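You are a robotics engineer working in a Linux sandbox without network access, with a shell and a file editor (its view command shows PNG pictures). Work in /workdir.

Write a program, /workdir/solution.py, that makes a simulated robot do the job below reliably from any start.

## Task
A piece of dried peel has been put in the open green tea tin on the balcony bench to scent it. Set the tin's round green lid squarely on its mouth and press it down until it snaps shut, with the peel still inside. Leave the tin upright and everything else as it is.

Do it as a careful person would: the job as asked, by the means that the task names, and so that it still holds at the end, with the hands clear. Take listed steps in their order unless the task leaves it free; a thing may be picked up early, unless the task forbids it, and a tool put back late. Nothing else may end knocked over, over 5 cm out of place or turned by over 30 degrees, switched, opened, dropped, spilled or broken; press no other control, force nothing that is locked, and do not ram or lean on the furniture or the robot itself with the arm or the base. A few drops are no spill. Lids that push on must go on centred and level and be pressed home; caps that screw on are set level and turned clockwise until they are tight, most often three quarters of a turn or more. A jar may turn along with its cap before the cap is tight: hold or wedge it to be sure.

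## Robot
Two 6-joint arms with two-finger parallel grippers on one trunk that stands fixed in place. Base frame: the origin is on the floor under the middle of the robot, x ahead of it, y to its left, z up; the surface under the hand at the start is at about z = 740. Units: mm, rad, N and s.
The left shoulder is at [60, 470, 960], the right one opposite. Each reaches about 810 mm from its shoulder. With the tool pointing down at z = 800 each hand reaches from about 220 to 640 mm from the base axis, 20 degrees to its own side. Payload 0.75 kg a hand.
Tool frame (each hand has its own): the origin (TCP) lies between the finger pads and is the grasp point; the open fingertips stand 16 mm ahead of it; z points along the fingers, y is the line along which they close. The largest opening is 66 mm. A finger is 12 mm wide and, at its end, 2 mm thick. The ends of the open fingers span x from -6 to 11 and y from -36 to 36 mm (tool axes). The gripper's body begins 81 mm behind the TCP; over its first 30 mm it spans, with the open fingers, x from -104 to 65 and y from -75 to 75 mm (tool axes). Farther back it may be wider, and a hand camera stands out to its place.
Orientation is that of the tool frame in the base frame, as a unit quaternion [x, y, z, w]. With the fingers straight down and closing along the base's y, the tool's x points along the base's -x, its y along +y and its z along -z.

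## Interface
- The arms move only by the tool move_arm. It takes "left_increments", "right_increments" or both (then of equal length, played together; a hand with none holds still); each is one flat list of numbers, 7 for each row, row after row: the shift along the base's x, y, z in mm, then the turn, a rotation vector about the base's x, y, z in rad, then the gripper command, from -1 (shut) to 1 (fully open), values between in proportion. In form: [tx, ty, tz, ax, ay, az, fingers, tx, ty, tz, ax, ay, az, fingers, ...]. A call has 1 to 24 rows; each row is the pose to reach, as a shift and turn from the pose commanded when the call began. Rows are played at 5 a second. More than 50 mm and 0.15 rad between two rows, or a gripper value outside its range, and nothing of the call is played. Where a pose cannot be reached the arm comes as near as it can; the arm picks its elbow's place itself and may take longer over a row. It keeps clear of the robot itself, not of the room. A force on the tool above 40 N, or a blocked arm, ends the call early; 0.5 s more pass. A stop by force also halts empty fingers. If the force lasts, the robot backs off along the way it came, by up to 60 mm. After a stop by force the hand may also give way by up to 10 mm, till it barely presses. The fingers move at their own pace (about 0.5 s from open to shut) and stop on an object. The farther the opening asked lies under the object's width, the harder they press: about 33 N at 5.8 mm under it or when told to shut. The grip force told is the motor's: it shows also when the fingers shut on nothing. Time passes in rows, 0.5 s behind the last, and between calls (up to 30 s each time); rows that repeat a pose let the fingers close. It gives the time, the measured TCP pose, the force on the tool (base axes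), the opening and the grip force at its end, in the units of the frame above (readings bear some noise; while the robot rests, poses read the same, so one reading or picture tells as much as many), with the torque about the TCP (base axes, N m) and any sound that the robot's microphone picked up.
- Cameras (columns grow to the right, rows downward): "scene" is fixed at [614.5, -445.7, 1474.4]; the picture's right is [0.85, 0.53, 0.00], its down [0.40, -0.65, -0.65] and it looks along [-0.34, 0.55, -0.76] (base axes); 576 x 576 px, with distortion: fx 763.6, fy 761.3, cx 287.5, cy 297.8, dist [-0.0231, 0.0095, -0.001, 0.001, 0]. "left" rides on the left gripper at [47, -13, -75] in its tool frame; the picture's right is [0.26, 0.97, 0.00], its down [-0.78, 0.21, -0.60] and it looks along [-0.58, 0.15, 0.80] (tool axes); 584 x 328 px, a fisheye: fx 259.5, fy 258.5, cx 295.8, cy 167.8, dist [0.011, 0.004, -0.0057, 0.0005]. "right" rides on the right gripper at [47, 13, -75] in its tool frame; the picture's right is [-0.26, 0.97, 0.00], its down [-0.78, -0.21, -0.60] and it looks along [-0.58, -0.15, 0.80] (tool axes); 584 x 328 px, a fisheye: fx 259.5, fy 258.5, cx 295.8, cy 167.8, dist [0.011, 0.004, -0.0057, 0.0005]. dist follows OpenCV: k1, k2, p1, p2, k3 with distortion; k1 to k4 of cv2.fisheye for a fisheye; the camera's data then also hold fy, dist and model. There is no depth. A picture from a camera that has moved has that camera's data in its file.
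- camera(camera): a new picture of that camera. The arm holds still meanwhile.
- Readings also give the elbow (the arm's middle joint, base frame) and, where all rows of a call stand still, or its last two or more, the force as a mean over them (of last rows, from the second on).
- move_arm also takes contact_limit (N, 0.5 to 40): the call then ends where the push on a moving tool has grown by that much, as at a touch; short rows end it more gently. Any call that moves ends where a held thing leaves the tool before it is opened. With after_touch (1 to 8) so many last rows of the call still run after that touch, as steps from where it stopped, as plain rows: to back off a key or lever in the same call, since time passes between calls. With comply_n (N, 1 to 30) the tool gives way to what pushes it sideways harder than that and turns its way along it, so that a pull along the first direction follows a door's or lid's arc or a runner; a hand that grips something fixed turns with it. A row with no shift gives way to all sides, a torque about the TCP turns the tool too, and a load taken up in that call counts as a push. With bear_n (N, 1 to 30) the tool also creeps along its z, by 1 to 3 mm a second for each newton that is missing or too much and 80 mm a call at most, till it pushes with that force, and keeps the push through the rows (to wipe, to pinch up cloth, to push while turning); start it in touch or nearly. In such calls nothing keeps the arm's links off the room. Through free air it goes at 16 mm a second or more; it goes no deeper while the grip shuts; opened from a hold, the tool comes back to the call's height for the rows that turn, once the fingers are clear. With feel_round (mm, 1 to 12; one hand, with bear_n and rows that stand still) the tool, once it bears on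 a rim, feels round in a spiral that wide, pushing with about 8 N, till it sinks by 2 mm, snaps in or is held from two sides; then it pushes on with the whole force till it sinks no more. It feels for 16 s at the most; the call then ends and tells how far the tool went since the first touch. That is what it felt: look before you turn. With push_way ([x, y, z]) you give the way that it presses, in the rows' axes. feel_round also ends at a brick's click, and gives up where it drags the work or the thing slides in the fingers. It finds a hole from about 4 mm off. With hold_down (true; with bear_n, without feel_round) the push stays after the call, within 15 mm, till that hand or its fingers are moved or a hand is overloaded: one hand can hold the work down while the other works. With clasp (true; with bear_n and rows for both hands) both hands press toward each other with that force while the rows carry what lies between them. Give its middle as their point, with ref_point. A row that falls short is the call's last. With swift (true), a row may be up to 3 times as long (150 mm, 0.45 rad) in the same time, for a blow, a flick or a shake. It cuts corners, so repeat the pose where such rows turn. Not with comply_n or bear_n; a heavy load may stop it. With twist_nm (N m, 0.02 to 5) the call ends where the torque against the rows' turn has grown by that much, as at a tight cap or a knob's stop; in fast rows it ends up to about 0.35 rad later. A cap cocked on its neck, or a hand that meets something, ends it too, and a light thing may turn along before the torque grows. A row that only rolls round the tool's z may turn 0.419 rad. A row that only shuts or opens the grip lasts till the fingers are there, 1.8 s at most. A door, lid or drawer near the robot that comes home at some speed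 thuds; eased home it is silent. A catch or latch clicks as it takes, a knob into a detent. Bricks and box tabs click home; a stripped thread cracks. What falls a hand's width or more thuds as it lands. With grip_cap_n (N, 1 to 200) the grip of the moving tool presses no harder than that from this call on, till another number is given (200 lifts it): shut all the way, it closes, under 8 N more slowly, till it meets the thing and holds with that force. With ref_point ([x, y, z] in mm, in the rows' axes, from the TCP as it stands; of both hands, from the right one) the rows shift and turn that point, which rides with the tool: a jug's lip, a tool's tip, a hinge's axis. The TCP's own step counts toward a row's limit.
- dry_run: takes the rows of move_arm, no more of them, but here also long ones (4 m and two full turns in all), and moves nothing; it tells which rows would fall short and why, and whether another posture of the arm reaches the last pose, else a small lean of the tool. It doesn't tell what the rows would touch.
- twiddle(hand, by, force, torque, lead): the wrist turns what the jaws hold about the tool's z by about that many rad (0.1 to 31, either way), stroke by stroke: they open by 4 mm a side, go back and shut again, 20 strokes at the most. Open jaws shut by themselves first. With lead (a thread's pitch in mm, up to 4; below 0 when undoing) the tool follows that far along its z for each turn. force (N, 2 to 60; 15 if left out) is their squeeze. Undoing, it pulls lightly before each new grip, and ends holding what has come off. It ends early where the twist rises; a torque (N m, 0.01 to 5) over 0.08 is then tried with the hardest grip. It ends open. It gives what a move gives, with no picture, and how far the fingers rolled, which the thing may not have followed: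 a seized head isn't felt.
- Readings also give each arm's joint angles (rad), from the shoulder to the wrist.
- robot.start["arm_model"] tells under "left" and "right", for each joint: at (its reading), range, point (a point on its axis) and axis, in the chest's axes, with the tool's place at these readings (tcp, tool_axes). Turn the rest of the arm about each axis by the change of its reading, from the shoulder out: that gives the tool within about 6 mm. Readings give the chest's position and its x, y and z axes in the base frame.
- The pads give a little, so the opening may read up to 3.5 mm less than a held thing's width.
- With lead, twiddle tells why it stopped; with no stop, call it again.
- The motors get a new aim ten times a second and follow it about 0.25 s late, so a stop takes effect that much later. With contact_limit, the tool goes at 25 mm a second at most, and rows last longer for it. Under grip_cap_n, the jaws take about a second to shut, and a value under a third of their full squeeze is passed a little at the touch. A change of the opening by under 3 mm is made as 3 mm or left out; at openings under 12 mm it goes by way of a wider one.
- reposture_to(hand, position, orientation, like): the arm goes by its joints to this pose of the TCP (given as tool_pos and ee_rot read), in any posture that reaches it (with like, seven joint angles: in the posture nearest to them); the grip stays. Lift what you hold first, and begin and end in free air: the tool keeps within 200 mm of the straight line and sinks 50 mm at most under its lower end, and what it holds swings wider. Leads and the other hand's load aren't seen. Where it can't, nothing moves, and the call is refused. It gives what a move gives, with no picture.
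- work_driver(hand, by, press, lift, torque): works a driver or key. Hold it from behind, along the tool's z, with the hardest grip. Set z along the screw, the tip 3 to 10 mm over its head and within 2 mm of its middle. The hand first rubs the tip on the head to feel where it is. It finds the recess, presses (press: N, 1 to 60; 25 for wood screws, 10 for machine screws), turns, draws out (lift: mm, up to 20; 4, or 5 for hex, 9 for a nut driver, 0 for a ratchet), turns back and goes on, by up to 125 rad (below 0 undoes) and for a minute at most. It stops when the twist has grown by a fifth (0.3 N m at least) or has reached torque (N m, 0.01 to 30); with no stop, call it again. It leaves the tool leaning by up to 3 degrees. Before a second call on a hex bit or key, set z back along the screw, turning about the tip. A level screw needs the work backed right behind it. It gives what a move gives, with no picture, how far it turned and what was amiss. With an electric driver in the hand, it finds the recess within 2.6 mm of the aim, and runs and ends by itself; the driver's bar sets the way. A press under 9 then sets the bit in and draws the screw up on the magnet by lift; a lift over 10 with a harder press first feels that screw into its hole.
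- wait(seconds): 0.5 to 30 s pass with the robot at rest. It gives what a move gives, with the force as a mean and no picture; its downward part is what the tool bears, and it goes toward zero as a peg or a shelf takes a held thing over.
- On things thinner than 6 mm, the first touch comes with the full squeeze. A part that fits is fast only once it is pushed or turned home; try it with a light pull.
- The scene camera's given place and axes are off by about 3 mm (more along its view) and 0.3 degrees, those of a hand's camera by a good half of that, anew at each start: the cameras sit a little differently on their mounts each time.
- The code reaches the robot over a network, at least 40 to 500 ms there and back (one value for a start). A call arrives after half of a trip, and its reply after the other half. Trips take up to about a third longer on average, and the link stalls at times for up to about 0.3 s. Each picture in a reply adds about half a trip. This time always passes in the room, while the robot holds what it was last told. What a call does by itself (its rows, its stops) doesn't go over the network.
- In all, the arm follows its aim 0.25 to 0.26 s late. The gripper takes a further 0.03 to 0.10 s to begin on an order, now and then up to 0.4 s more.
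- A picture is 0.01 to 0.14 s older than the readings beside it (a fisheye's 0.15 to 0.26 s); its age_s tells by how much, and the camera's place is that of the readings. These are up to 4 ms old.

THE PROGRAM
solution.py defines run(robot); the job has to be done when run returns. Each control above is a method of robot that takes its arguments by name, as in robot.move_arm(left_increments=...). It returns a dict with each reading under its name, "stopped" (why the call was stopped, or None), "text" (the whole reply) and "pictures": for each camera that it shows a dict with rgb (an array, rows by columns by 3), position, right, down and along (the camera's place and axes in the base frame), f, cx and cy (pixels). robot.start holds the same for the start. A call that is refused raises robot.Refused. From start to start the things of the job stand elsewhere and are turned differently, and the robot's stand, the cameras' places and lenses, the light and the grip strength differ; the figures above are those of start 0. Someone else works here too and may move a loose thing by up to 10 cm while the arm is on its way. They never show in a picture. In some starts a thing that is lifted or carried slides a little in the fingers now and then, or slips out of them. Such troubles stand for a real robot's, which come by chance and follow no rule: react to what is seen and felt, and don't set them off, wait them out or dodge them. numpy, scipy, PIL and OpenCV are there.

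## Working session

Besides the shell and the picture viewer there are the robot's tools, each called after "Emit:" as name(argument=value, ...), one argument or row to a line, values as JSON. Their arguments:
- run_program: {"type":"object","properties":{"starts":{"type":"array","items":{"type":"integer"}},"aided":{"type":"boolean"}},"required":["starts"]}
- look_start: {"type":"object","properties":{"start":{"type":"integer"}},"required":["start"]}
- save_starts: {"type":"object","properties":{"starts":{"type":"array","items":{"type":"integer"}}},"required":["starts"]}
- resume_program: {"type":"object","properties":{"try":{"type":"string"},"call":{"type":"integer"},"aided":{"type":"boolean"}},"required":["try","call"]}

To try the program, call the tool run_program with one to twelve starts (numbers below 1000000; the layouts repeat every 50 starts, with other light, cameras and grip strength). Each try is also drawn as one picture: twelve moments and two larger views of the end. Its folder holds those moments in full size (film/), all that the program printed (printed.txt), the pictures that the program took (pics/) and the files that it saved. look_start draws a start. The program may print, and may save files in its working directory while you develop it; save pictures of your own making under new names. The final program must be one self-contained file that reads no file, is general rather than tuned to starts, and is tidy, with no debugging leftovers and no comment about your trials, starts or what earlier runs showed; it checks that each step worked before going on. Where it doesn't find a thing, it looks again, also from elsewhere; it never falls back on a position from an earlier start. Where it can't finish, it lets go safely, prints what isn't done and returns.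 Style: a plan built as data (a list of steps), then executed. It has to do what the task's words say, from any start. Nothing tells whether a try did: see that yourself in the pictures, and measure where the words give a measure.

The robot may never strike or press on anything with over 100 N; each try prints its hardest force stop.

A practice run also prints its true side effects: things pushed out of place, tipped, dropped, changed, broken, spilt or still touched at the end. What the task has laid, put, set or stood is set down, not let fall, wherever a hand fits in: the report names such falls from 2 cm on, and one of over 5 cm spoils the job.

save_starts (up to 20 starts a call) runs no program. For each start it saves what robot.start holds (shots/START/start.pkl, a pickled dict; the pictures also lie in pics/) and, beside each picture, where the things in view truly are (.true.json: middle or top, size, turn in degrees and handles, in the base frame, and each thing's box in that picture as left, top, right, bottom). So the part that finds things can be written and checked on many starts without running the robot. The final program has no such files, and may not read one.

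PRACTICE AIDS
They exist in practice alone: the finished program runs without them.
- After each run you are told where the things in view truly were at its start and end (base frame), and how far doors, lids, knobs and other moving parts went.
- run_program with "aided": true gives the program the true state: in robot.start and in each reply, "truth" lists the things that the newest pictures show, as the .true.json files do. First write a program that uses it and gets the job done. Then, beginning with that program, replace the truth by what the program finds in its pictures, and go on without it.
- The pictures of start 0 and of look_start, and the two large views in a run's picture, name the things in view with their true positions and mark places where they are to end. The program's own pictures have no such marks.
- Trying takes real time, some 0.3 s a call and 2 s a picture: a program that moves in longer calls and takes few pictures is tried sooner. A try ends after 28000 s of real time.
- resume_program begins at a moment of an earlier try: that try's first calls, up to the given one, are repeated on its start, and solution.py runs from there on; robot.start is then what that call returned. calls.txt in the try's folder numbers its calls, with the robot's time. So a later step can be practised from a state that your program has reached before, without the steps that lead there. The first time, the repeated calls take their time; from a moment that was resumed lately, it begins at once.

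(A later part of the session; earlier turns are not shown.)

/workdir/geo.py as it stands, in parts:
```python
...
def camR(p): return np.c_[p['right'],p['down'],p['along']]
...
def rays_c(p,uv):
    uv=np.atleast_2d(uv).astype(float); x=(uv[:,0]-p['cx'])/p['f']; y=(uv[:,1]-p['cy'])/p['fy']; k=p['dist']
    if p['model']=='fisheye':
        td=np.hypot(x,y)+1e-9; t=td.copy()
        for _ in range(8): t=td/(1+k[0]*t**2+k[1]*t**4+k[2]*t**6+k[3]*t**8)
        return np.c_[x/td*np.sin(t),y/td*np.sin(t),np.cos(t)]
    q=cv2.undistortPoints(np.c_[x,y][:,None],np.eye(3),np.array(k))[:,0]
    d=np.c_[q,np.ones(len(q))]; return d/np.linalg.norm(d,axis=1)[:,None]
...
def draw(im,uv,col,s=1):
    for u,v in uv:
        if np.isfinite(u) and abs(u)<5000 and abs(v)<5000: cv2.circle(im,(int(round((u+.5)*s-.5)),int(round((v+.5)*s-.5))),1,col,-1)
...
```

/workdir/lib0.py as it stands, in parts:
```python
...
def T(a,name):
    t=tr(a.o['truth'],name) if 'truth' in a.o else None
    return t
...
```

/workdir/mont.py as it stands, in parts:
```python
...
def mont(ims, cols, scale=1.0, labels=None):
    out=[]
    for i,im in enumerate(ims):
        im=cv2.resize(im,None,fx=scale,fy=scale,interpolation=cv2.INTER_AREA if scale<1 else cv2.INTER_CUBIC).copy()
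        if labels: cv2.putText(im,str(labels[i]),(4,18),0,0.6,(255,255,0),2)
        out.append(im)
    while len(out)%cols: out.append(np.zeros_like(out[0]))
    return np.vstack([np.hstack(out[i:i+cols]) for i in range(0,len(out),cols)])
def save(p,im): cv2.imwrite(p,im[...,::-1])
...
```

View /workdir/v/a.png

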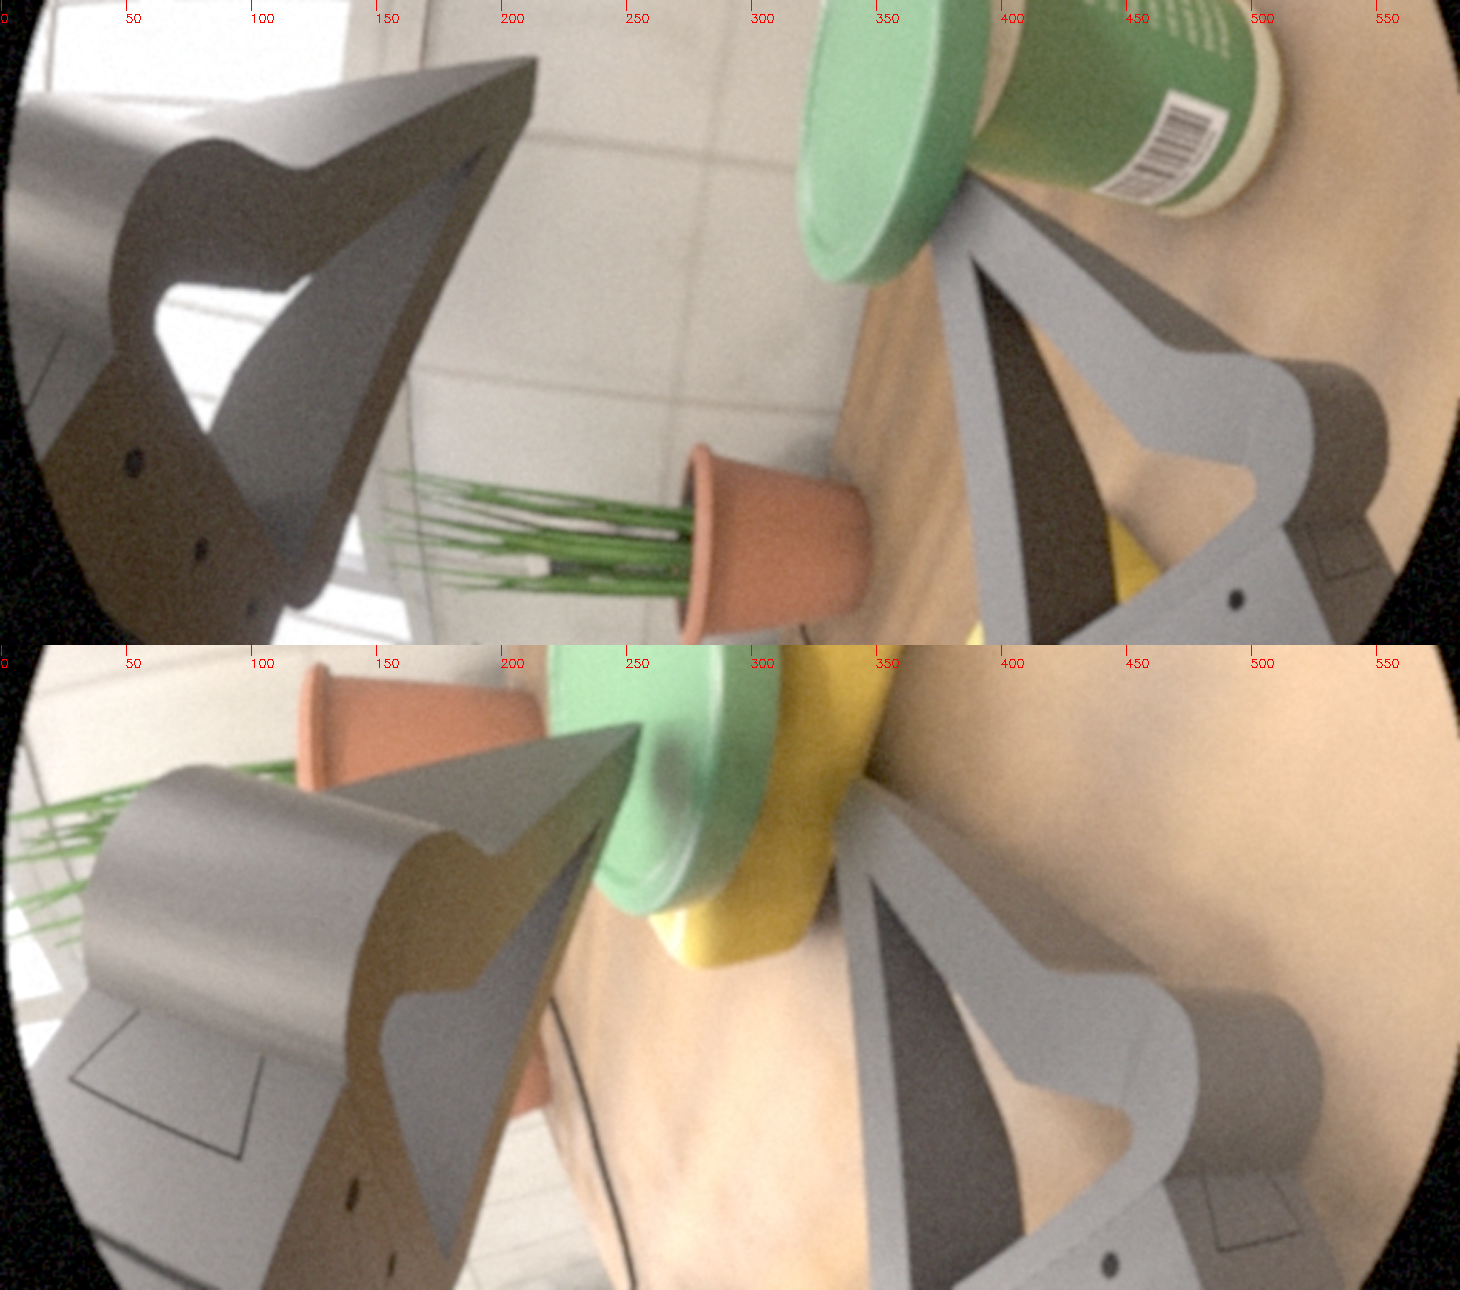

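```bash
cd /workdir; cat > t4.py <<'E'
from geo import *; from mont import *
log=pickle.load(open('runs/010_start7/log.pkl','rb'))
P=[e for e in log if e[0]=='pic' and e[1]=='left']
e=P[5]; p=e[2]; o=e[4]; Rt=Rot.from_quat(o['left_ee_rot']).as_matrix(); C=Rt.T@(p['position']-o['left_tool_pos']); Rc=Rt.T@camR(p); print(C,Rc)
def ray(u,v): return (rays_c(p,[[u/2.5-.3,v/2.5+70-.3]])@Rc.T)[0]
def pl(u,v,y): d=ray(u,v); return C+d*(y-C[1])/d[1]
def tri(a,b,dy):
    d1,d2=ray(*a),ray(*b); C2=C-[0,dy,0]; t=np.linalg.lstsq(np.c_[d1,-d2],C2-C,rcond=None)[0]; return C+t[0]*d1, C2+t[1]*d2-(C+t[0]*d1)
print('left tip',tri((538,58),(641,77),16.35),'notch',tri((305,168),(497,210),16.35),'holes',tri((134,462),(352,548),16.35))
print('right apex',tri((972,255),(872,230),-16.35),'notch',tri((1175,350),(1045,325),-16.35),'hole',tri((1236,600),(1110,620),-16.35),'corner',tri((1283,525),(1165,535),-16.35),'outer corner',tri((1368,510),(1298,525),-16.35),'outer notch',tri((1255,355),(1160,330),-16.35))
for n,uv in dict(tip1=(538,58),tip2=(532,115),apex=(488,145),notch=(305,168),knuckle=(215,140),kn2=(110,290),base=(300,608),mid=(410,370)).items(): print(n,pl(*uv,-33.5))
for n,uv in dict(tip2=(932,245),apex=(972,255),notch=(1175,350),knuckle=(1275,362),kn2=(1312,440),corner=(1283,525),base=(985,640)).items(): print(n,pl(*uv,33.5))
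E
python3 t4.py
```

```text
[ 46.232 -13.01  -75.464] [[ 0.256 -0.776 -0.577]
 [ 0.967  0.206  0.152]
 [ 0.001 -0.596  0.803]]
left tip (array([  6.679, -34.722,  16.859]), array([ 0.291, -0.006,  0.123])) notch (array([ 18.095, -40.051, -38.227]), array([-0.02 , -0.   , -0.015])) holes (array([ 11.279, -42.157, -62.368]), array([ 0.004, -0.   ,  0.012]))
right apex (array([ 1.114, 34.078, -2.922]), array([0.177, 0.003, 0.109])) notch (array([ 19.658,  35.797, -40.446]), array([-0.04 ,  0.   , -0.031])) hole (array([ 11.156,  40.027, -62.513]), array([0.023, 0.   , 0.062])) corner (array([ 18.308,  40.444, -59.352]), array([0.002, 0.   , 0.003])) outer corner (array([ 18.571,  59.272, -59.144]), array([-0.212,  0.014, -0.42 ])) outer notch (array([ 20.65 ,  49.189, -39.969]), array([0.367, 0.012, 0.244]))
tip1 [  8.904 -33.5    11.665]
tip2 [ -0.793 -33.5    12.091]
apex [  5.768 -33.5    -9.742]
notch [ 24.911 -33.5   -47.248]
knuckle [ 30.84  -33.5   -54.499]
kn2 [ 29.012 -33.5   -63.018]
base [ -3.224 -33.5   -63.178]
mid [ -5.777 -33.5   -35.884]
tip2 [-5.807 33.5    8.368]
apex [ 1.668 33.5   -3.812]
notch [ 20.908  33.5   -42.094]
knuckle [ 28.199  33.5   -50.796]
kn2 [ 27.326  33.5   -57.842]
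corner [ 21.935  33.5   -61.445]
base [-18.358  33.5   -52.699]
```

```bash
cd /workdir; cat > vis.py <<'E'
import numpy as np, cv2
from scipy.spatial.transform import Rotation as Rot
UP=np.array([0,0,1.])
LID_R,LID_H,TIN_R,TIN_H=43.0,9.6,39.3,127.0
BANDS=[9.0,27.0,119.0]
def unit(v): return v/np.linalg.norm(v,axis=-1,keepdims=True)
def basis(a):
    u=unit(np.cross(a,[0,1.,0] if abs(a[1])<.9 else [1.,0,0])); return u,np.cross(a,u)
class View:
    def __init__(s,p,tcp=None,R=None,gap=None):
        s.p=p; s.C=np.array(p['position'],float); s.R=np.c_[p['right'],p['down'],p['along']]; s.tcp,s.tR,s.gap=tcp,R,gap
        s.rgb=cv2.GaussianBlur(p['rgb'].astype(np.float32),(0,0),0.7); h,w=s.rgb.shape[:2]
        s.rgb*=170/np.percentile(s.rgb[...,0],75)
        r,g,b=s.rgb.transpose(2,0,1)
        s.F=np.dstack([g-r,0.5*r,0.6*(r-b),0.6*b]); s.h,s.w=h,w
    def proj(s,X):
        X=(X-s.C)@s.R; k=s.p['dist']; x,y,z=X[...,0],X[...,1],X[...,2]
        if s.p['model']=='fisheye':
            r=np.hypot(x,y)+1e-9; t=np.arctan2(r,z); t2=np.minimum(t*t,2); m=t*(1+t2*(k[0]+t2*(k[1]+t2*(k[2]+t2*k[3]))))/r; x,y=x*m,y*m
        else:
            z=np.maximum(z,1); a,b=x/z,y/z; r2=a*a+b*b; m=1+k[0]*r2+k[1]*r2**2
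            x=a*m+2*k[2]*a*b+k[3]*(r2+2*a*a); y=b*m+k[2]*(r2+2*b*b)+2*k[3]*a*b
        return np.stack([s.p['f']*x+s.p['cx'],s.p['fy']*y+s.p['cy']],-1)
    def clear(s,X,m=2.0):
        uv=s.proj(X); ok=(uv[...,0]>3)&(uv[...,0]<s.w-4)&(uv[...,1]>3)&(uv[...,1]<s.h-4)
        if s.tcp is None: return ok
        ok&=np.hypot(uv[...,0]-s.w/2,uv[...,1]-s.h/2)<s.w/2-10
        C=(s.C-s.tcp)@s.tR; d=(X-s.C)@s.tR
        for z in np.linspace(-66,17,24):
            t=(z-C[2])/np.maximum(d[...,2],1e-3); x=np.abs(C[0]+t*d[...,0]); y=np.abs(C[1]+t*d[...,1])-s.gap/2
            w,y0,y1=(np.interp(z,[-66,-50,-40,17],v) for v in ([22,26,21,7],[6,5,4,1],[27,27,17,3]))
            ok&=~((t<1.05)&(x<w+m)&(y>y0-m)&(y<y1+m))
        return ok
def ring(a,n):
    u,v=basis(a); t=np.linspace(0,2*np.pi,n,endpoint=False)[:,None]; return np.cos(t)*u+np.sin(t)*v
def flanks(c,a,r,C):
    d=C-c; d=d-a*(d@a); k=min(r/np.linalg.norm(d),1); e=unit(d); w=np.cross(a,e)
    return [k*e+sg*np.sqrt(1-k*k)*w for sg in (1,-1)]
def lid_edges(c,a,C,n=96):
    E=ring(a,n); out=[]; wall=((C-c)@E.T)>LID_R
    for sg in (1,-1):
        o=c+sg*a*LID_H/2; face=sg*(C-o)@a>0; e=E[wall!=face]
        out.append((o+(LID_R-0.2)*e,np.cross(a,e),-e-sg*a,0))
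    for e in flanks(c,a,LID_R,C):
        h=np.array([-2.,0,2])[:,None]; out.append((c+LID_R*e+h*a,a+0*h,-e+0*h,0))
    return out
def tin_edges(c,a,C,n=72):
    E=ring(a,n); d=C-c; out=[]; rho=np.linalg.norm(d-a*(d@a))
    facing=(d@E.T-TIN_R)/np.linalg.norm(d-TIN_R*E+60*a,axis=1); e=E[facing>0.12]; T=np.cross(a,e); A=a+0*e
    out.append((c-BANDS[0]*a+TIN_R*e,T,-A,3)); out.append((c-BANDS[1]*a+TIN_R*e,T,A,1)); out.append((c-BANDS[2]*a+TIN_R*e,T,-A,1))
    if d@a>15: out.append((c+(TIN_R-0.8)*E,np.cross(a,E),E,2))
    if rho>TIN_R+8:
        h=np.linspace(BANDS[1]+4,BANDS[2]-4,20)[:,None]
        for e in flanks(c,a,TIN_R,C): out.append((c+TIN_R*e-h*a,a+0*h,-e+0*h,0))
    return out
def samples(v,edges):
    P,T,Q=(np.vstack([e[i] for e in edges]) for i in range(3)); ch=np.concatenate([np.full(len(e[0]),e[3]) for e in edges]); grp=np.concatenate([np.full(len(e[0]),i) for i,e in enumerate(edges)])
    uv=v.proj(P); t=unit(v.proj(P+.1*T)-uv); n=np.c_[-t[:,1],t[:,0]]
    n*=np.sign(np.sum(n*(v.proj(P+.1*Q)-uv),1))[:,None]
    return P,uv,n,ch,grp
def behind(v,P,c,a,r,h,m=1.5):
    d=P-v.C; t=np.linspace(0.3,1,60)[:,None,None]; X=v.C+t*d-c; z=X@a
    return ((np.abs(z)<h/2+m)&(np.sum(X*X,-1)-z*z<(r+m)**2)).any(0)
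def search(v,uv,n,ch,reach):
    k=np.arange(-reach-1,reach+1.1,0.5); xy=(uv[:,None]+k[None,:,None]*n[:,None]).astype(np.float32)
    prof=cv2.remap(v.F,xy,None,cv2.INTER_LINEAR,borderMode=cv2.BORDER_REPLICATE)[np.arange(len(uv)),:,ch]
    g=(prof[:,4:]-prof[:,:-4]+prof[:,3:-1]-prof[:,1:-3])/2; k=k[2:-2]
    i=np.clip(np.argmax(g*np.exp(-.3*(k/reach)**2),1),1,len(k)-2); j=np.arange(len(uv)); l,m,r=g[j,i-1],g[j,i],g[j,i+1]
    off=k[i]+0.25*np.clip((l-r)/np.minimum(l-2*m+r,-1e-3),-2,2)
    return off,np.clip((m-2)/6,0,1)
def fit(v,model,c,a,hide=None,reaches=(8,6,4,3,2,2),sig_c=30,sig_a=0.08,dbg=None):
    c0,a0=np.array(c,float),np.array(a,float); c,a=c0.copy(),a0.copy()
    for reach in reaches:
        P,uv,n,ch,grp=samples(v,model(c,a,v.C)); ok=v.clear(P)
        if hide: ok&=~behind(v,P,*hide)
        if ok.sum()<12: return None
        P,uv,n,ch,grp=P[ok],uv[ok],n[ok],ch[ok],grp[ok]; off,w0=search(v,uv,n,ch,reach); u,w=basis(a)
        J=np.stack([np.sum(n*(v.proj(P+.01*d)-uv),1)*100 for d in (*np.eye(3),np.cross(u,P-c),np.cross(w,P-c))],1)
        prior=np.diag(1/np.r_[[sig_c]*3,sig_a,sig_a]**2); tilt=np.cross(a,a0); x0=np.r_[c0-c,tilt@u,tilt@w]; x=np.zeros(5)
        for sc in (reach/2,reach/3,reach/4,reach/4):
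            wt=w0/(1+((off-J@x)/sc)**2)**2; H=J.T@(J*wt[:,None])+prior; x=np.linalg.solve(H,J.T@(wt*off)+prior@x0)
        c=c+x[:3]; a=unit(Rot.from_rotvec(x[3]*u+x[4]*w).apply(a))
    res=off-J@x; good=(np.abs(res)<1.2)*w0
    if dbg is not None: dbg.append((uv+n*(J@x)[:,None],uv+n*off[:,None],good,grp,res))
    return dict(c=c,a=a,score=good.mean(),n=good.sum(),sd=np.sqrt(np.diag(np.linalg.inv(H))))
def shift(v,model,c,a,reach=24,hide=None):
    """coarse: slide the outline over the picture"""
    P,uv,n,ch,grp=samples(v,model(c,a,v.C)); ok=v.clear(P)
    if ok.sum()<12: return c
    uv,n,ch=uv[ok],n[ok],ch[ok]
    if not hasattr(v,'B'): v.B=cv2.GaussianBlur(v.F,(0,0),1.3)
    k=np.arange(-reach,reach+1,2.); S=np.stack(np.meshgrid(k,k),-1).reshape(-1,2); best=(-9,)
    mid=v.proj(c)
    for z in (0.9,0.95,1,1.05,1.1):
        xy=mid+(uv-mid)*z+S[:,None]; f=lambda d:cv2.remap(v.B,(xy+d*n).astype(np.float32),None,cv2.INTER_LINEAR,borderMode=cv2.BORDER_REPLICATE)[:,np.arange(len(uv)),ch]
        sc=np.tanh((f(2.)-f(-2.))/25).mean(1); i=sc.argmax()
        if sc[i]>best[0]: best=(sc[i],S[i],z)
    d=unit(c-v.C); u,w=basis(d); J=np.c_[v.proj(c+u)-mid,v.proj(c+w)-mid]; x=np.linalg.solve(J,best[1])
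    return v.C+(c-v.C+x[0]*u+x[1]*w)/best[2]
E
cat > t5.py <<'E'
import sys; from geo import *; from mont import *; from vis import *
def tr(o,name): return next((t for t in o if t['name']==name),None)
def views(run,side=None):
    for e in pickle.load(open(f'runs/{run}/log.pkl','rb')):
        if e[0]=='pic' and e[1]!='scene' and side in (None,e[1]):
            k=e[1]; o=e[4]; yield View(e[2],np.array(o[k+'_tool_pos']),Rot.from_quat(o[k+'_ee_rot']).as_matrix(),o[k+'_finger_gap']),e[3]
def paint(v,dbg,s=2):
    im=cv2.resize(v.p['rgb'],None,fx=s,fy=s,interpolation=cv2.INTER_CUBIC)
    for m,f,g,grp,res in dbg:
        draw(im,m[g>.3],(0,0,255),s); draw(im,m[g<=.3],(255,0,0),s)
    return im
if __name__=='__main__':
  ims=[]
  for run,side,idx in (('005_start7','left',(2,3)),('003',None,()),('009_start57','left',(2,)),('005_start7','right',(0,)),('010_start7','left',(2,)),('010_start7','right',(0,))):
    if not idx: continue
    V=list(views(run,side))
    for i in idx:
        v,T=V[i]; t=np.array(tr(T,'green tea tin')['centre']); t[2]=867; l=np.array(tr(T,'lid')['centre']); dbg=[]; d=[]
        a0=UP if side=='right' else Rot.from_rotvec(-0.2*v.tR[:,0]).apply(-v.tR[:,1])
        L=fit(v,lid_edges,shift(v,lid_edges,l,a0),a0,dbg=dbg,sig_a=.3)
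        Tn=fit(v,tin_edges,shift(v,tin_edges,t,UP),UP,hide=(L['c'],L['a'],43,10),dbg=dbg)
        print(run,i,'tin',Tn['c']-t,np.degrees(Tn['a'][:2]),round(Tn['score'],2),Tn['sd'],'lid',L['c']-l,np.degrees(np.arccos(L['a']@Tn['a'])).round(1),tr(T,'lid')['tilt'],round(L['score'],2),L['sd'])
        m,f,g,grp,res=dbg[-1]; print('   ',[(k,(grp==k).sum(),round(float(np.median(res[grp==k])),2)) for k in np.unique(grp)])
        ims.append(paint(v,dbg,1.5))
  save('v/a.png',mont(ims,2))
E
python3 t5.py | sed 's/np.int64//g'
```

```text
005_start7 2 tin [-15.37  -20.398   1.513] [-1.056  4.01 ] 0.83 [0.256 0.191 0.337 0.003 0.002] lid [-10.274 -16.018   0.068] 15.2 14 1.0 [7.405 4.072 2.493 0.009 0.015]
    [((0), (23), -0.16), ((1), (23), -0.11), ((2), (23), -0.07), ((3), (72), 0.53), ((4), (20), 0.28), ((5), (20), 0.09)]
005_start7 3 tin [-15.14  -17.467   0.247] [-0.862  4.042] 0.75 [0.253 0.162 0.306 0.003 0.002] lid [ -7.321 -17.765  -1.883] 15.4 14 1.0 [8.489 4.637 2.944 0.01  0.017]
    [((0), (21), 0.15), ((1), (23), 0.0), ((2), (23), 0.04), ((3), (52), -0.09), ((4), (20), 0.06), ((5), (20), 0.12)]
009_start57 2 tin [ -6.38 -11.32   5.12] [-2.229  4.286] 0.85 [0.234 0.162 0.298 0.003 0.002] lid [ 0.342 -8.565  2.041] 24.9 24 1.0 [1.249 0.744 1.005 0.01  0.021]
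    [((0), (24), -0.06), ((1), (24), 0.02), ((2), (24), 0.11), ((3), (72), 0.41), ((4), (20), 0.04), ((5), (20), 0.26)]
005_start7 0 tin [ 8.294 -0.046  4.436] [-1.383 -3.73 ] 0.87 [0.373 0.627 0.387 0.005 0.005] lid [30.287 26.216 -1.832] 6.6 14 0.46 [1.158 1.64  0.453 0.013 0.01 ]
    [((0), (28), 0.08), ((1), (28), 0.01), ((3), (72), -0.11), ((4), (18), 0.17), ((5), (13), 0.38)]
010_start7 2 tin [ -9.959 -14.228   6.637] [-2.349  4.42 ] 0.76 [0.261 0.177 0.309 0.003 0.002] lid [ 17.151 -22.963  -4.093] 21.1 7 0.82 [9.2   4.658 1.633 0.008 0.017]
    [((0), (24), -0.15), ((1), (24), -0.13), ((2), (22), 0.17), ((3), (72), 0.69), ((4), (20), 0.16), ((5), (20), 0.15)]
010_start7 0 tin [ 5.202  1.04  10.125] [-0.572 -5.605] 0.83 [0.207 0.961 0.714 0.012 0.004] lid [ 4.107 28.812  7.387] 3.2 8 0.64 [0.324 1.443 0.331 0.006 0.009]
    [((0), (27), 0.26), ((1), (27), 0.1), ((3), (46), -0.27), ((4), (20), 0.15), ((5), (15), 0.25)]
```

View /workdir/v/a.png

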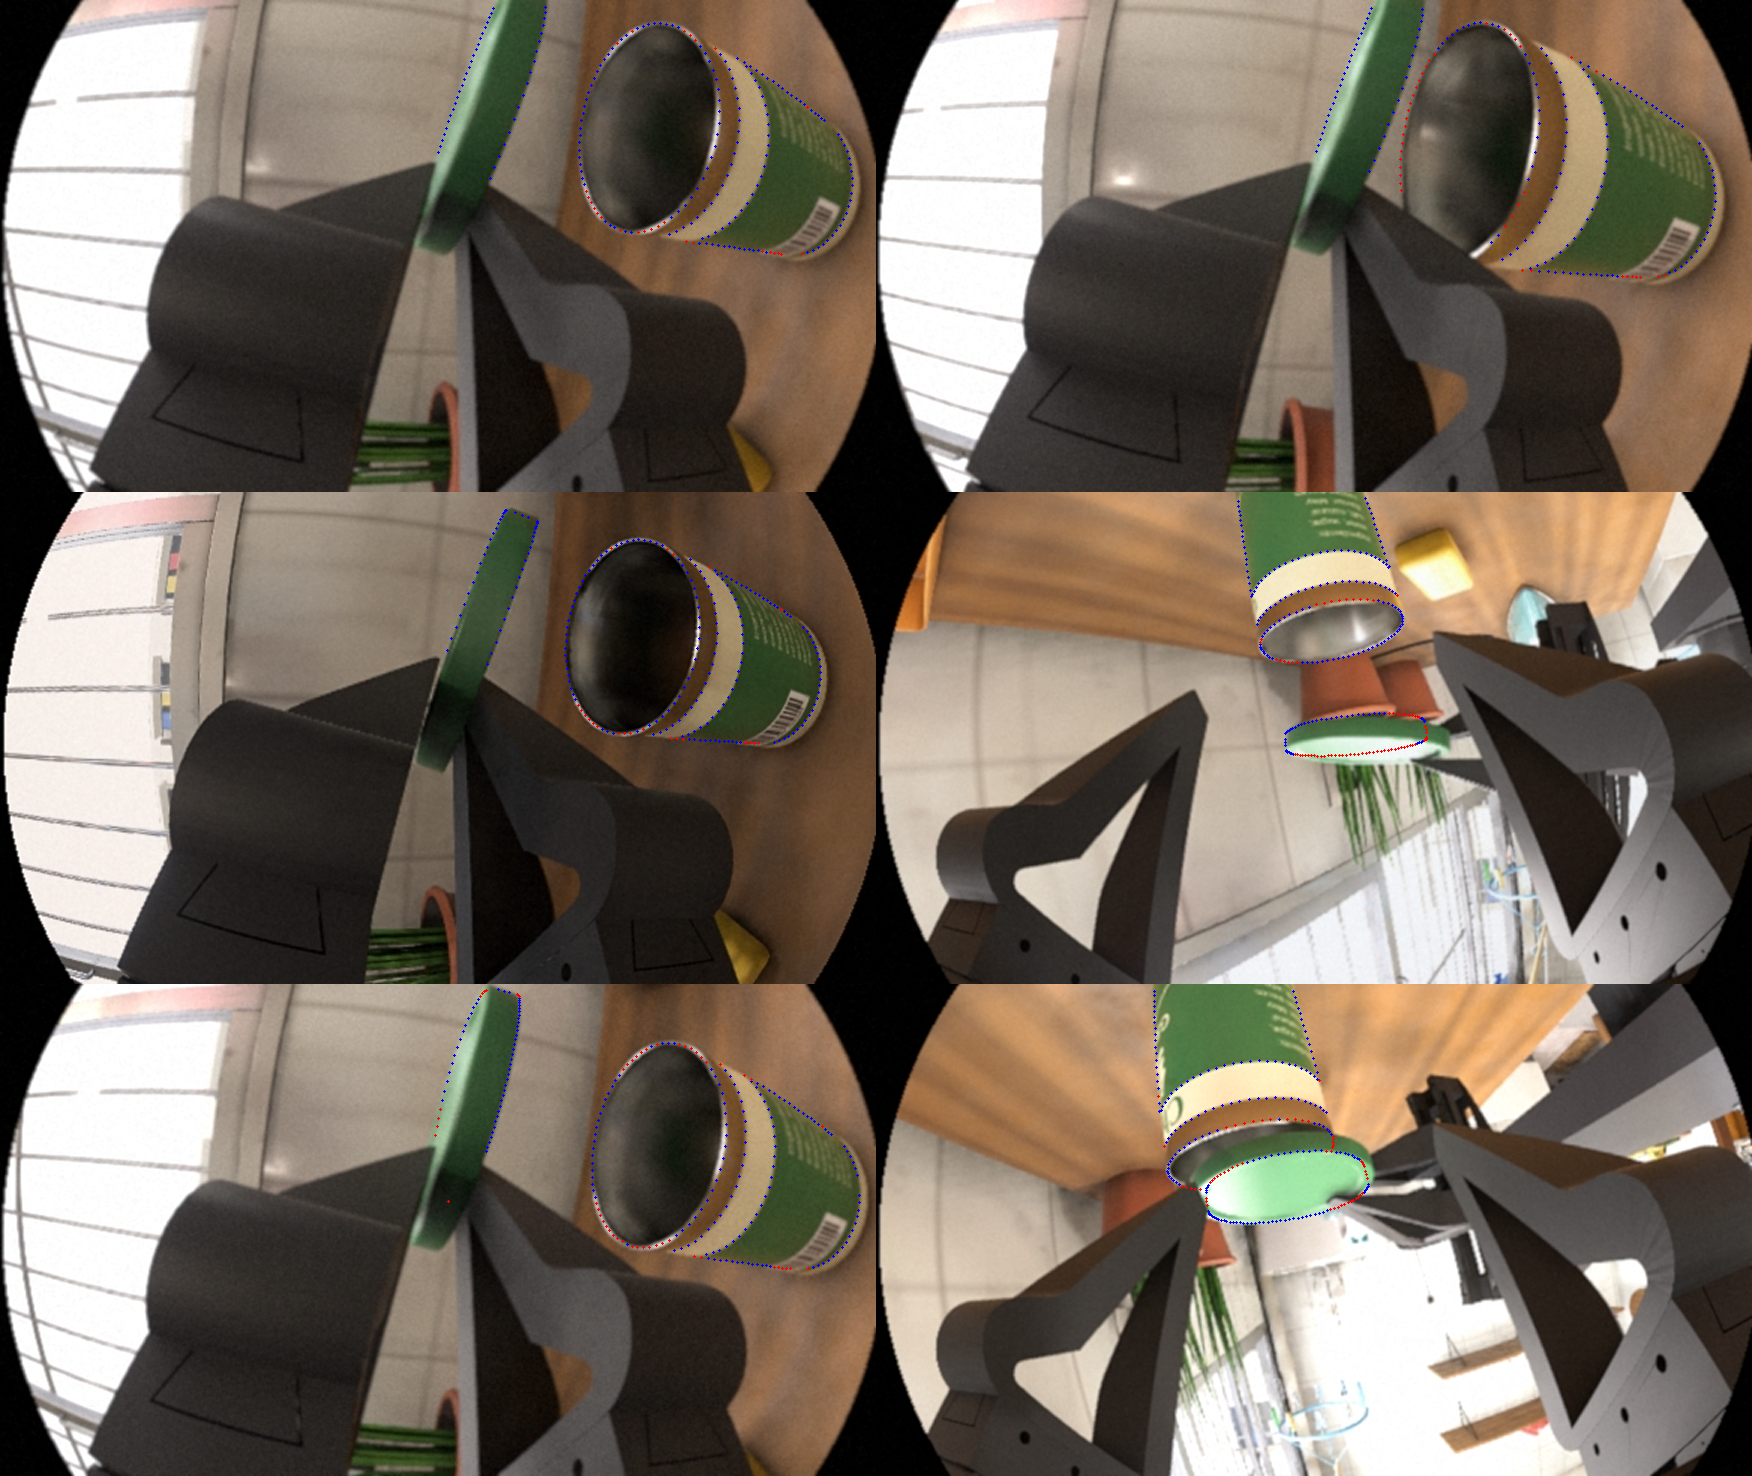

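```bash
cd /workdir; ls; cat kin.py lib0.py
```

```text
e1.py
e2.py
geo.py
kin.py
lib0.py
mont.py
pics
runs
shots
show.py
solution.py
start0
summ.py
t1.py
t2.py
t3.py
t4.py
t5.py
v
vis.py
import numpy as np
from scipy.spatial.transform import Rotation as Rot
SG={'left':-1,'right':1}
L1,L2,L3,OFF=305.9,300.0,200.0,0.1974
LO=np.array([-3.054,-1.815,0.035,-3.054,-1.833,-3.054]); HI=np.array([3.054,1.222,3.107,3.054,2.199,3.054])
def Rz(a): c,s=np.cos(a),np.sin(a); return np.array([[c,-s,0],[s,c,0],[0,0,1.]])
def Ry(a): c,s=np.cos(a),np.sin(a); return np.array([[c,0,s],[0,1.,0],[-s,0,c]])
def shoulder(side): return np.array([60.,-470*SG[side],960])
def fk(side,q):
    s=SG[side]; A=Rz(s*q[0]); E=shoulder(side)+L1*(A@Ry(q[1]+OFF))[:,2]
    B=A@Ry(q[1]+q[2]); W=E+L2*B[:,2]; R=B@Rz(s*q[3])@Ry(q[4])@Rz(s*q[5])
    return W+L3*R[:,2],R
def ik(side,p,R):
    s=SG[side]; w=np.array(p)-L3*R[:,2]-shoulder(side); d=np.linalg.norm(w)
    if d>L1+L2: return []
    h=np.arctan2(w[1],w[0]); a=np.arctan2(np.hypot(w[0],w[1]),w[2])
    u=a-np.arccos((L1**2+d*d-L2**2)/(2*L1*d)); f=a+np.arccos((L2**2+d*d-L1**2)/(2*L2*d))
    M=(Rz(h)@Ry(f)).T@R; out=[]
    for k in (1,-1):
        q5=k*np.arccos(np.clip(M[2,2],-1,1)); q4=np.arctan2(k*M[1,2],k*M[0,2]); q6=np.arctan2(k*M[2,1],-k*M[2,0])
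        out.append(np.array([s*h,u-OFF,f-u+OFF,s*q4,q5,s*q6]))
    return out
def tool_R(yaw,pitch,roll=0.0): return Rz(yaw)@Ry(np.pi/2+pitch)@Rz(roll)
def q6(o,side): q=o[side+'_joint angles']; return np.array(q[:2]+q[3:])
import pickle
np.set_printoptions(precision=2, suppress=True, linewidth=200)
D=np.radians
LOG=[]
def rv(R): return Rot.from_matrix(R).as_rotvec()
def ex(w): return Rot.from_rotvec(w).as_matrix()
class Arm:
    def __init__(s,robot,side):
        s.r=robot; s.side=side; s.read(robot.start); s.p=s.mp.copy(); s.R=s.mR.copy(); s.g=min(1,s.gap/33-1)
    def read(s,o):
        k=s.side; s.o=o; s.mp=np.array(o[k+'_tool_pos'],float); s.mR=Rot.from_quat(o[k+'_ee_rot']).as_matrix(); s.q=q6(o,k); s.gap=o[k+'_finger_gap']; s.F=np.array(o[k+'_contact_force'])
    def play(s,poses,quiet=False,**kw):
        for k in range(0,len(poses),24):
            ch=poses[k:k+24]; rows=[]
            for p,R,g in ch: rows+=[*(p-s.p),*rv(R@s.R.T),g]
            o=s.r.move_arm(**{s.side+'_increments':[float(v) for v in rows]},**kw); s.read(o)
            s.p,s.R,s.g=ch[-1]
            LOG.append(('move',s.side,s.p,s.R,s.g,{k:v for k,v in o.items() if k!='pictures'}))
            extra=[l for l in o['text'].split('\n') if not l.startswith(('left_','right_','chest','time_s','left joints','right joints','truth'))]
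            if extra: print('   >>',extra)
            if o['stopped']:
                s.p,s.R=s.mp.copy(),s.mR.copy(); break
        if False: print(s.side[0],'t',o['time_s'],'at',s.mp,'err',s.mp-s.p,np.degrees(rv(s.mR@s.R.T)),'F',s.F,'gap',s.gap,o[s.side+'_gripper_force'])
        return o
    def line(s,p=None,R=None,g=None,step=25,astep=0.1,hold=1,**kw):
        p=s.p if p is None else np.array(p,float); R=s.R if R is None else R; g=s.g if g is None else g
        d=p-s.p; w=rv(R@s.R.T); n=max(1,int(np.ceil(max(np.linalg.norm(d)/step,np.linalg.norm(w)/astep))))
        return s.play([(s.p+d*i/n,ex(w*i/n)@s.R,g) for i in list(range(1,n+1))+[n]*hold],**kw)
    def sol(s,p,R):
        S=[q for q in ik(s.side,p,R) if (q>LO).all() and (q<HI).all()]
        return min(S,key=lambda q:np.abs(q-s.q).sum()+10*(q[4]<0))
    def travel(s,p,R,g=None):
        g=s.g if g is None else g; q0=s.sol(s.p,s.R); q1=s.sol(p,R); n=2
        while True:
            P=[fk(s.side,q0+(q1-q0)*i/n) for i in range(n+1)]
            if all(np.linalg.norm(a[0]-b[0])<35 and np.linalg.norm(rv(a[1]@b[1].T))<0.13 for a,b in zip(P,P[1:])): break
            n+=1
        return s.play([(a,b,g) for a,b in P[1:]+P[-1:]])
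    def settle(s,p,R,n=3,**kw):
        for _ in range(n): s.line(s.p+np.array(p)-s.mp,R@s.mR.T@s.R,**kw)
    def pic(s,c=None):
        c=c or s.side; o=s.r.camera(camera=c); LOG.append(('pic',c,o['pictures'][c],o.get('truth'),s.o and {k:v for k,v in s.o.items() if k!='pictures'})); s.truth=o.get('truth'); return o['pictures'][c]
def tr(o,name):
    for t in o:
        if t['name']==name: return t
def dump(): pickle.dump(LOG,open('log.pkl','wb'))
FR=np.array([1.6,16,4.5,2,2,2])*1e-3
def servo(s,p,R,g=None,n=3,tol=1.1,step=15,quiet=True,**kw):
    g=s.g if g is None else g
    if not hasattr(s,'slack'): s.slack=np.zeros(6)
    for it in range(n):
        near=lambda p,R:min(ik(s.side,p,R),key=lambda q:np.abs(q-s.q).sum())
        qm=near(s.mp,s.mR); qc=near(s.p,s.R); qt=near(p,R); d=qt-qm
        if np.linalg.norm(s.mp-p)<tol and np.linalg.norm(rv(R@s.mR.T))<0.02 and g==s.g: break
        act=np.abs(d)>np.array([1,1.2,2,8,4,8])*1e-3
        take=np.where(act,np.sign(d)*FR-s.slack,0); d=d*act
        m=max(1,int(np.ceil(max(np.linalg.norm(s.mp-p)/step,np.linalg.norm(rv(R@s.mR.T))/0.08))))
        P=[(*fk(s.side,qc+take),g)]+[(*fk(s.side,qc+take+d*i/m),g) for i in list(range(1,m+1))+[m]]
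        o=s.play(P,quiet=True,**kw)
        dq=near(s.mp,s.mR)-qm
        s.slack=np.where(np.abs(dq)>2e-3,np.sign(dq)*FR,np.clip(s.slack+take+d-dq,-FR,FR))
        if not quiet: print('   it',it,s.mp-p,np.degrees(rv(s.mR@R.T)),s.F)
        if o['stopped']: break
    if not quiet: print(s.side[0],'servo t',s.o['time_s'],it,'at',s.mp,'err',s.mp-p,np.degrees(rv(s.mR@R.T)),'F',s.F,'gap',s.gap)
Arm.servo=servo
def T(a,name):
    t=tr(a.o['truth'],name) if 'truth' in a.o else None
    return t
def st(a,tag=''):
    t=a.o['truth']; l=tr(t,'lid'); n=tr(t,'green tea tin')
    print('  *',tag,'lid',l and (l['centre'],l['tilt'],l['foot_top_z']),'tin',n and (n['centre'],n['tilt']))
def look_R(side,cam,target,yaw):
    """tool pose that puts the hand camera at cam looking at target a little above the fingertips"""
    d=np.array(target)-cam; pitch=np.arctan2(-d[2],np.hypot(d[0],d[1])); yaw=np.arctan2(d[1],d[0])
    R=tool_R(yaw,pitch+D(20),0); return cam-R@np.array([47,13*SG[side],-75]),R
def variant():
    import os
    for i in range(100):
        try: os.close(os.open(f'/tmp/var_{EXP}_{i}',os.O_CREAT|os.O_EXCL)); return i
        except FileExistsError: pass
def grab(robot,L):
    lid=np.array(tr(robot.start['truth'],'lid')['centre']); R=tool_R(0,D(26),D(-90))
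    L.repo(lid+[-80,0,170],R); L.line(g=0)
    L.servo(lid+[-80,0,30],R); L.servo(lid+[-65,0,12],R); L.servo(lid+[-44,0,2],R); L.pic()
    L.servo(L.mp+[0,0,6],R,g=-0.45,n=1)
    L.servo(L.mp+[0,0,30],R,g=-1,n=1,step=6); L.pic()
    L.line(L.p+[0,0,120],tool_R(0,D(5),D(-90))); st(L,'lifted')

def repo(s,p,R):
    q=min([q for q in ik(s.side,p,R) if (q>LO).all() and (q<HI).all()],key=lambda q:abs(q[5]))
    o=s.r.reposture_to(hand=s.side,position=[float(v) for v in p],orientation=[float(v) for v in Rot.from_matrix(R).as_quat()],like=[float(v) for v in np.insert(q,2,0)])
    s.read(o); s.p,s.R=np.array(p,float),R; print('repo',o['time_s'],np.degrees(q),np.degrees(s.q),s.mp-p,[l for l in o['text'].split('\n') if not l.startswith(('left_','right_','chest','time_s','left joints','right joints','truth'))])
Arm.repo=repo
```

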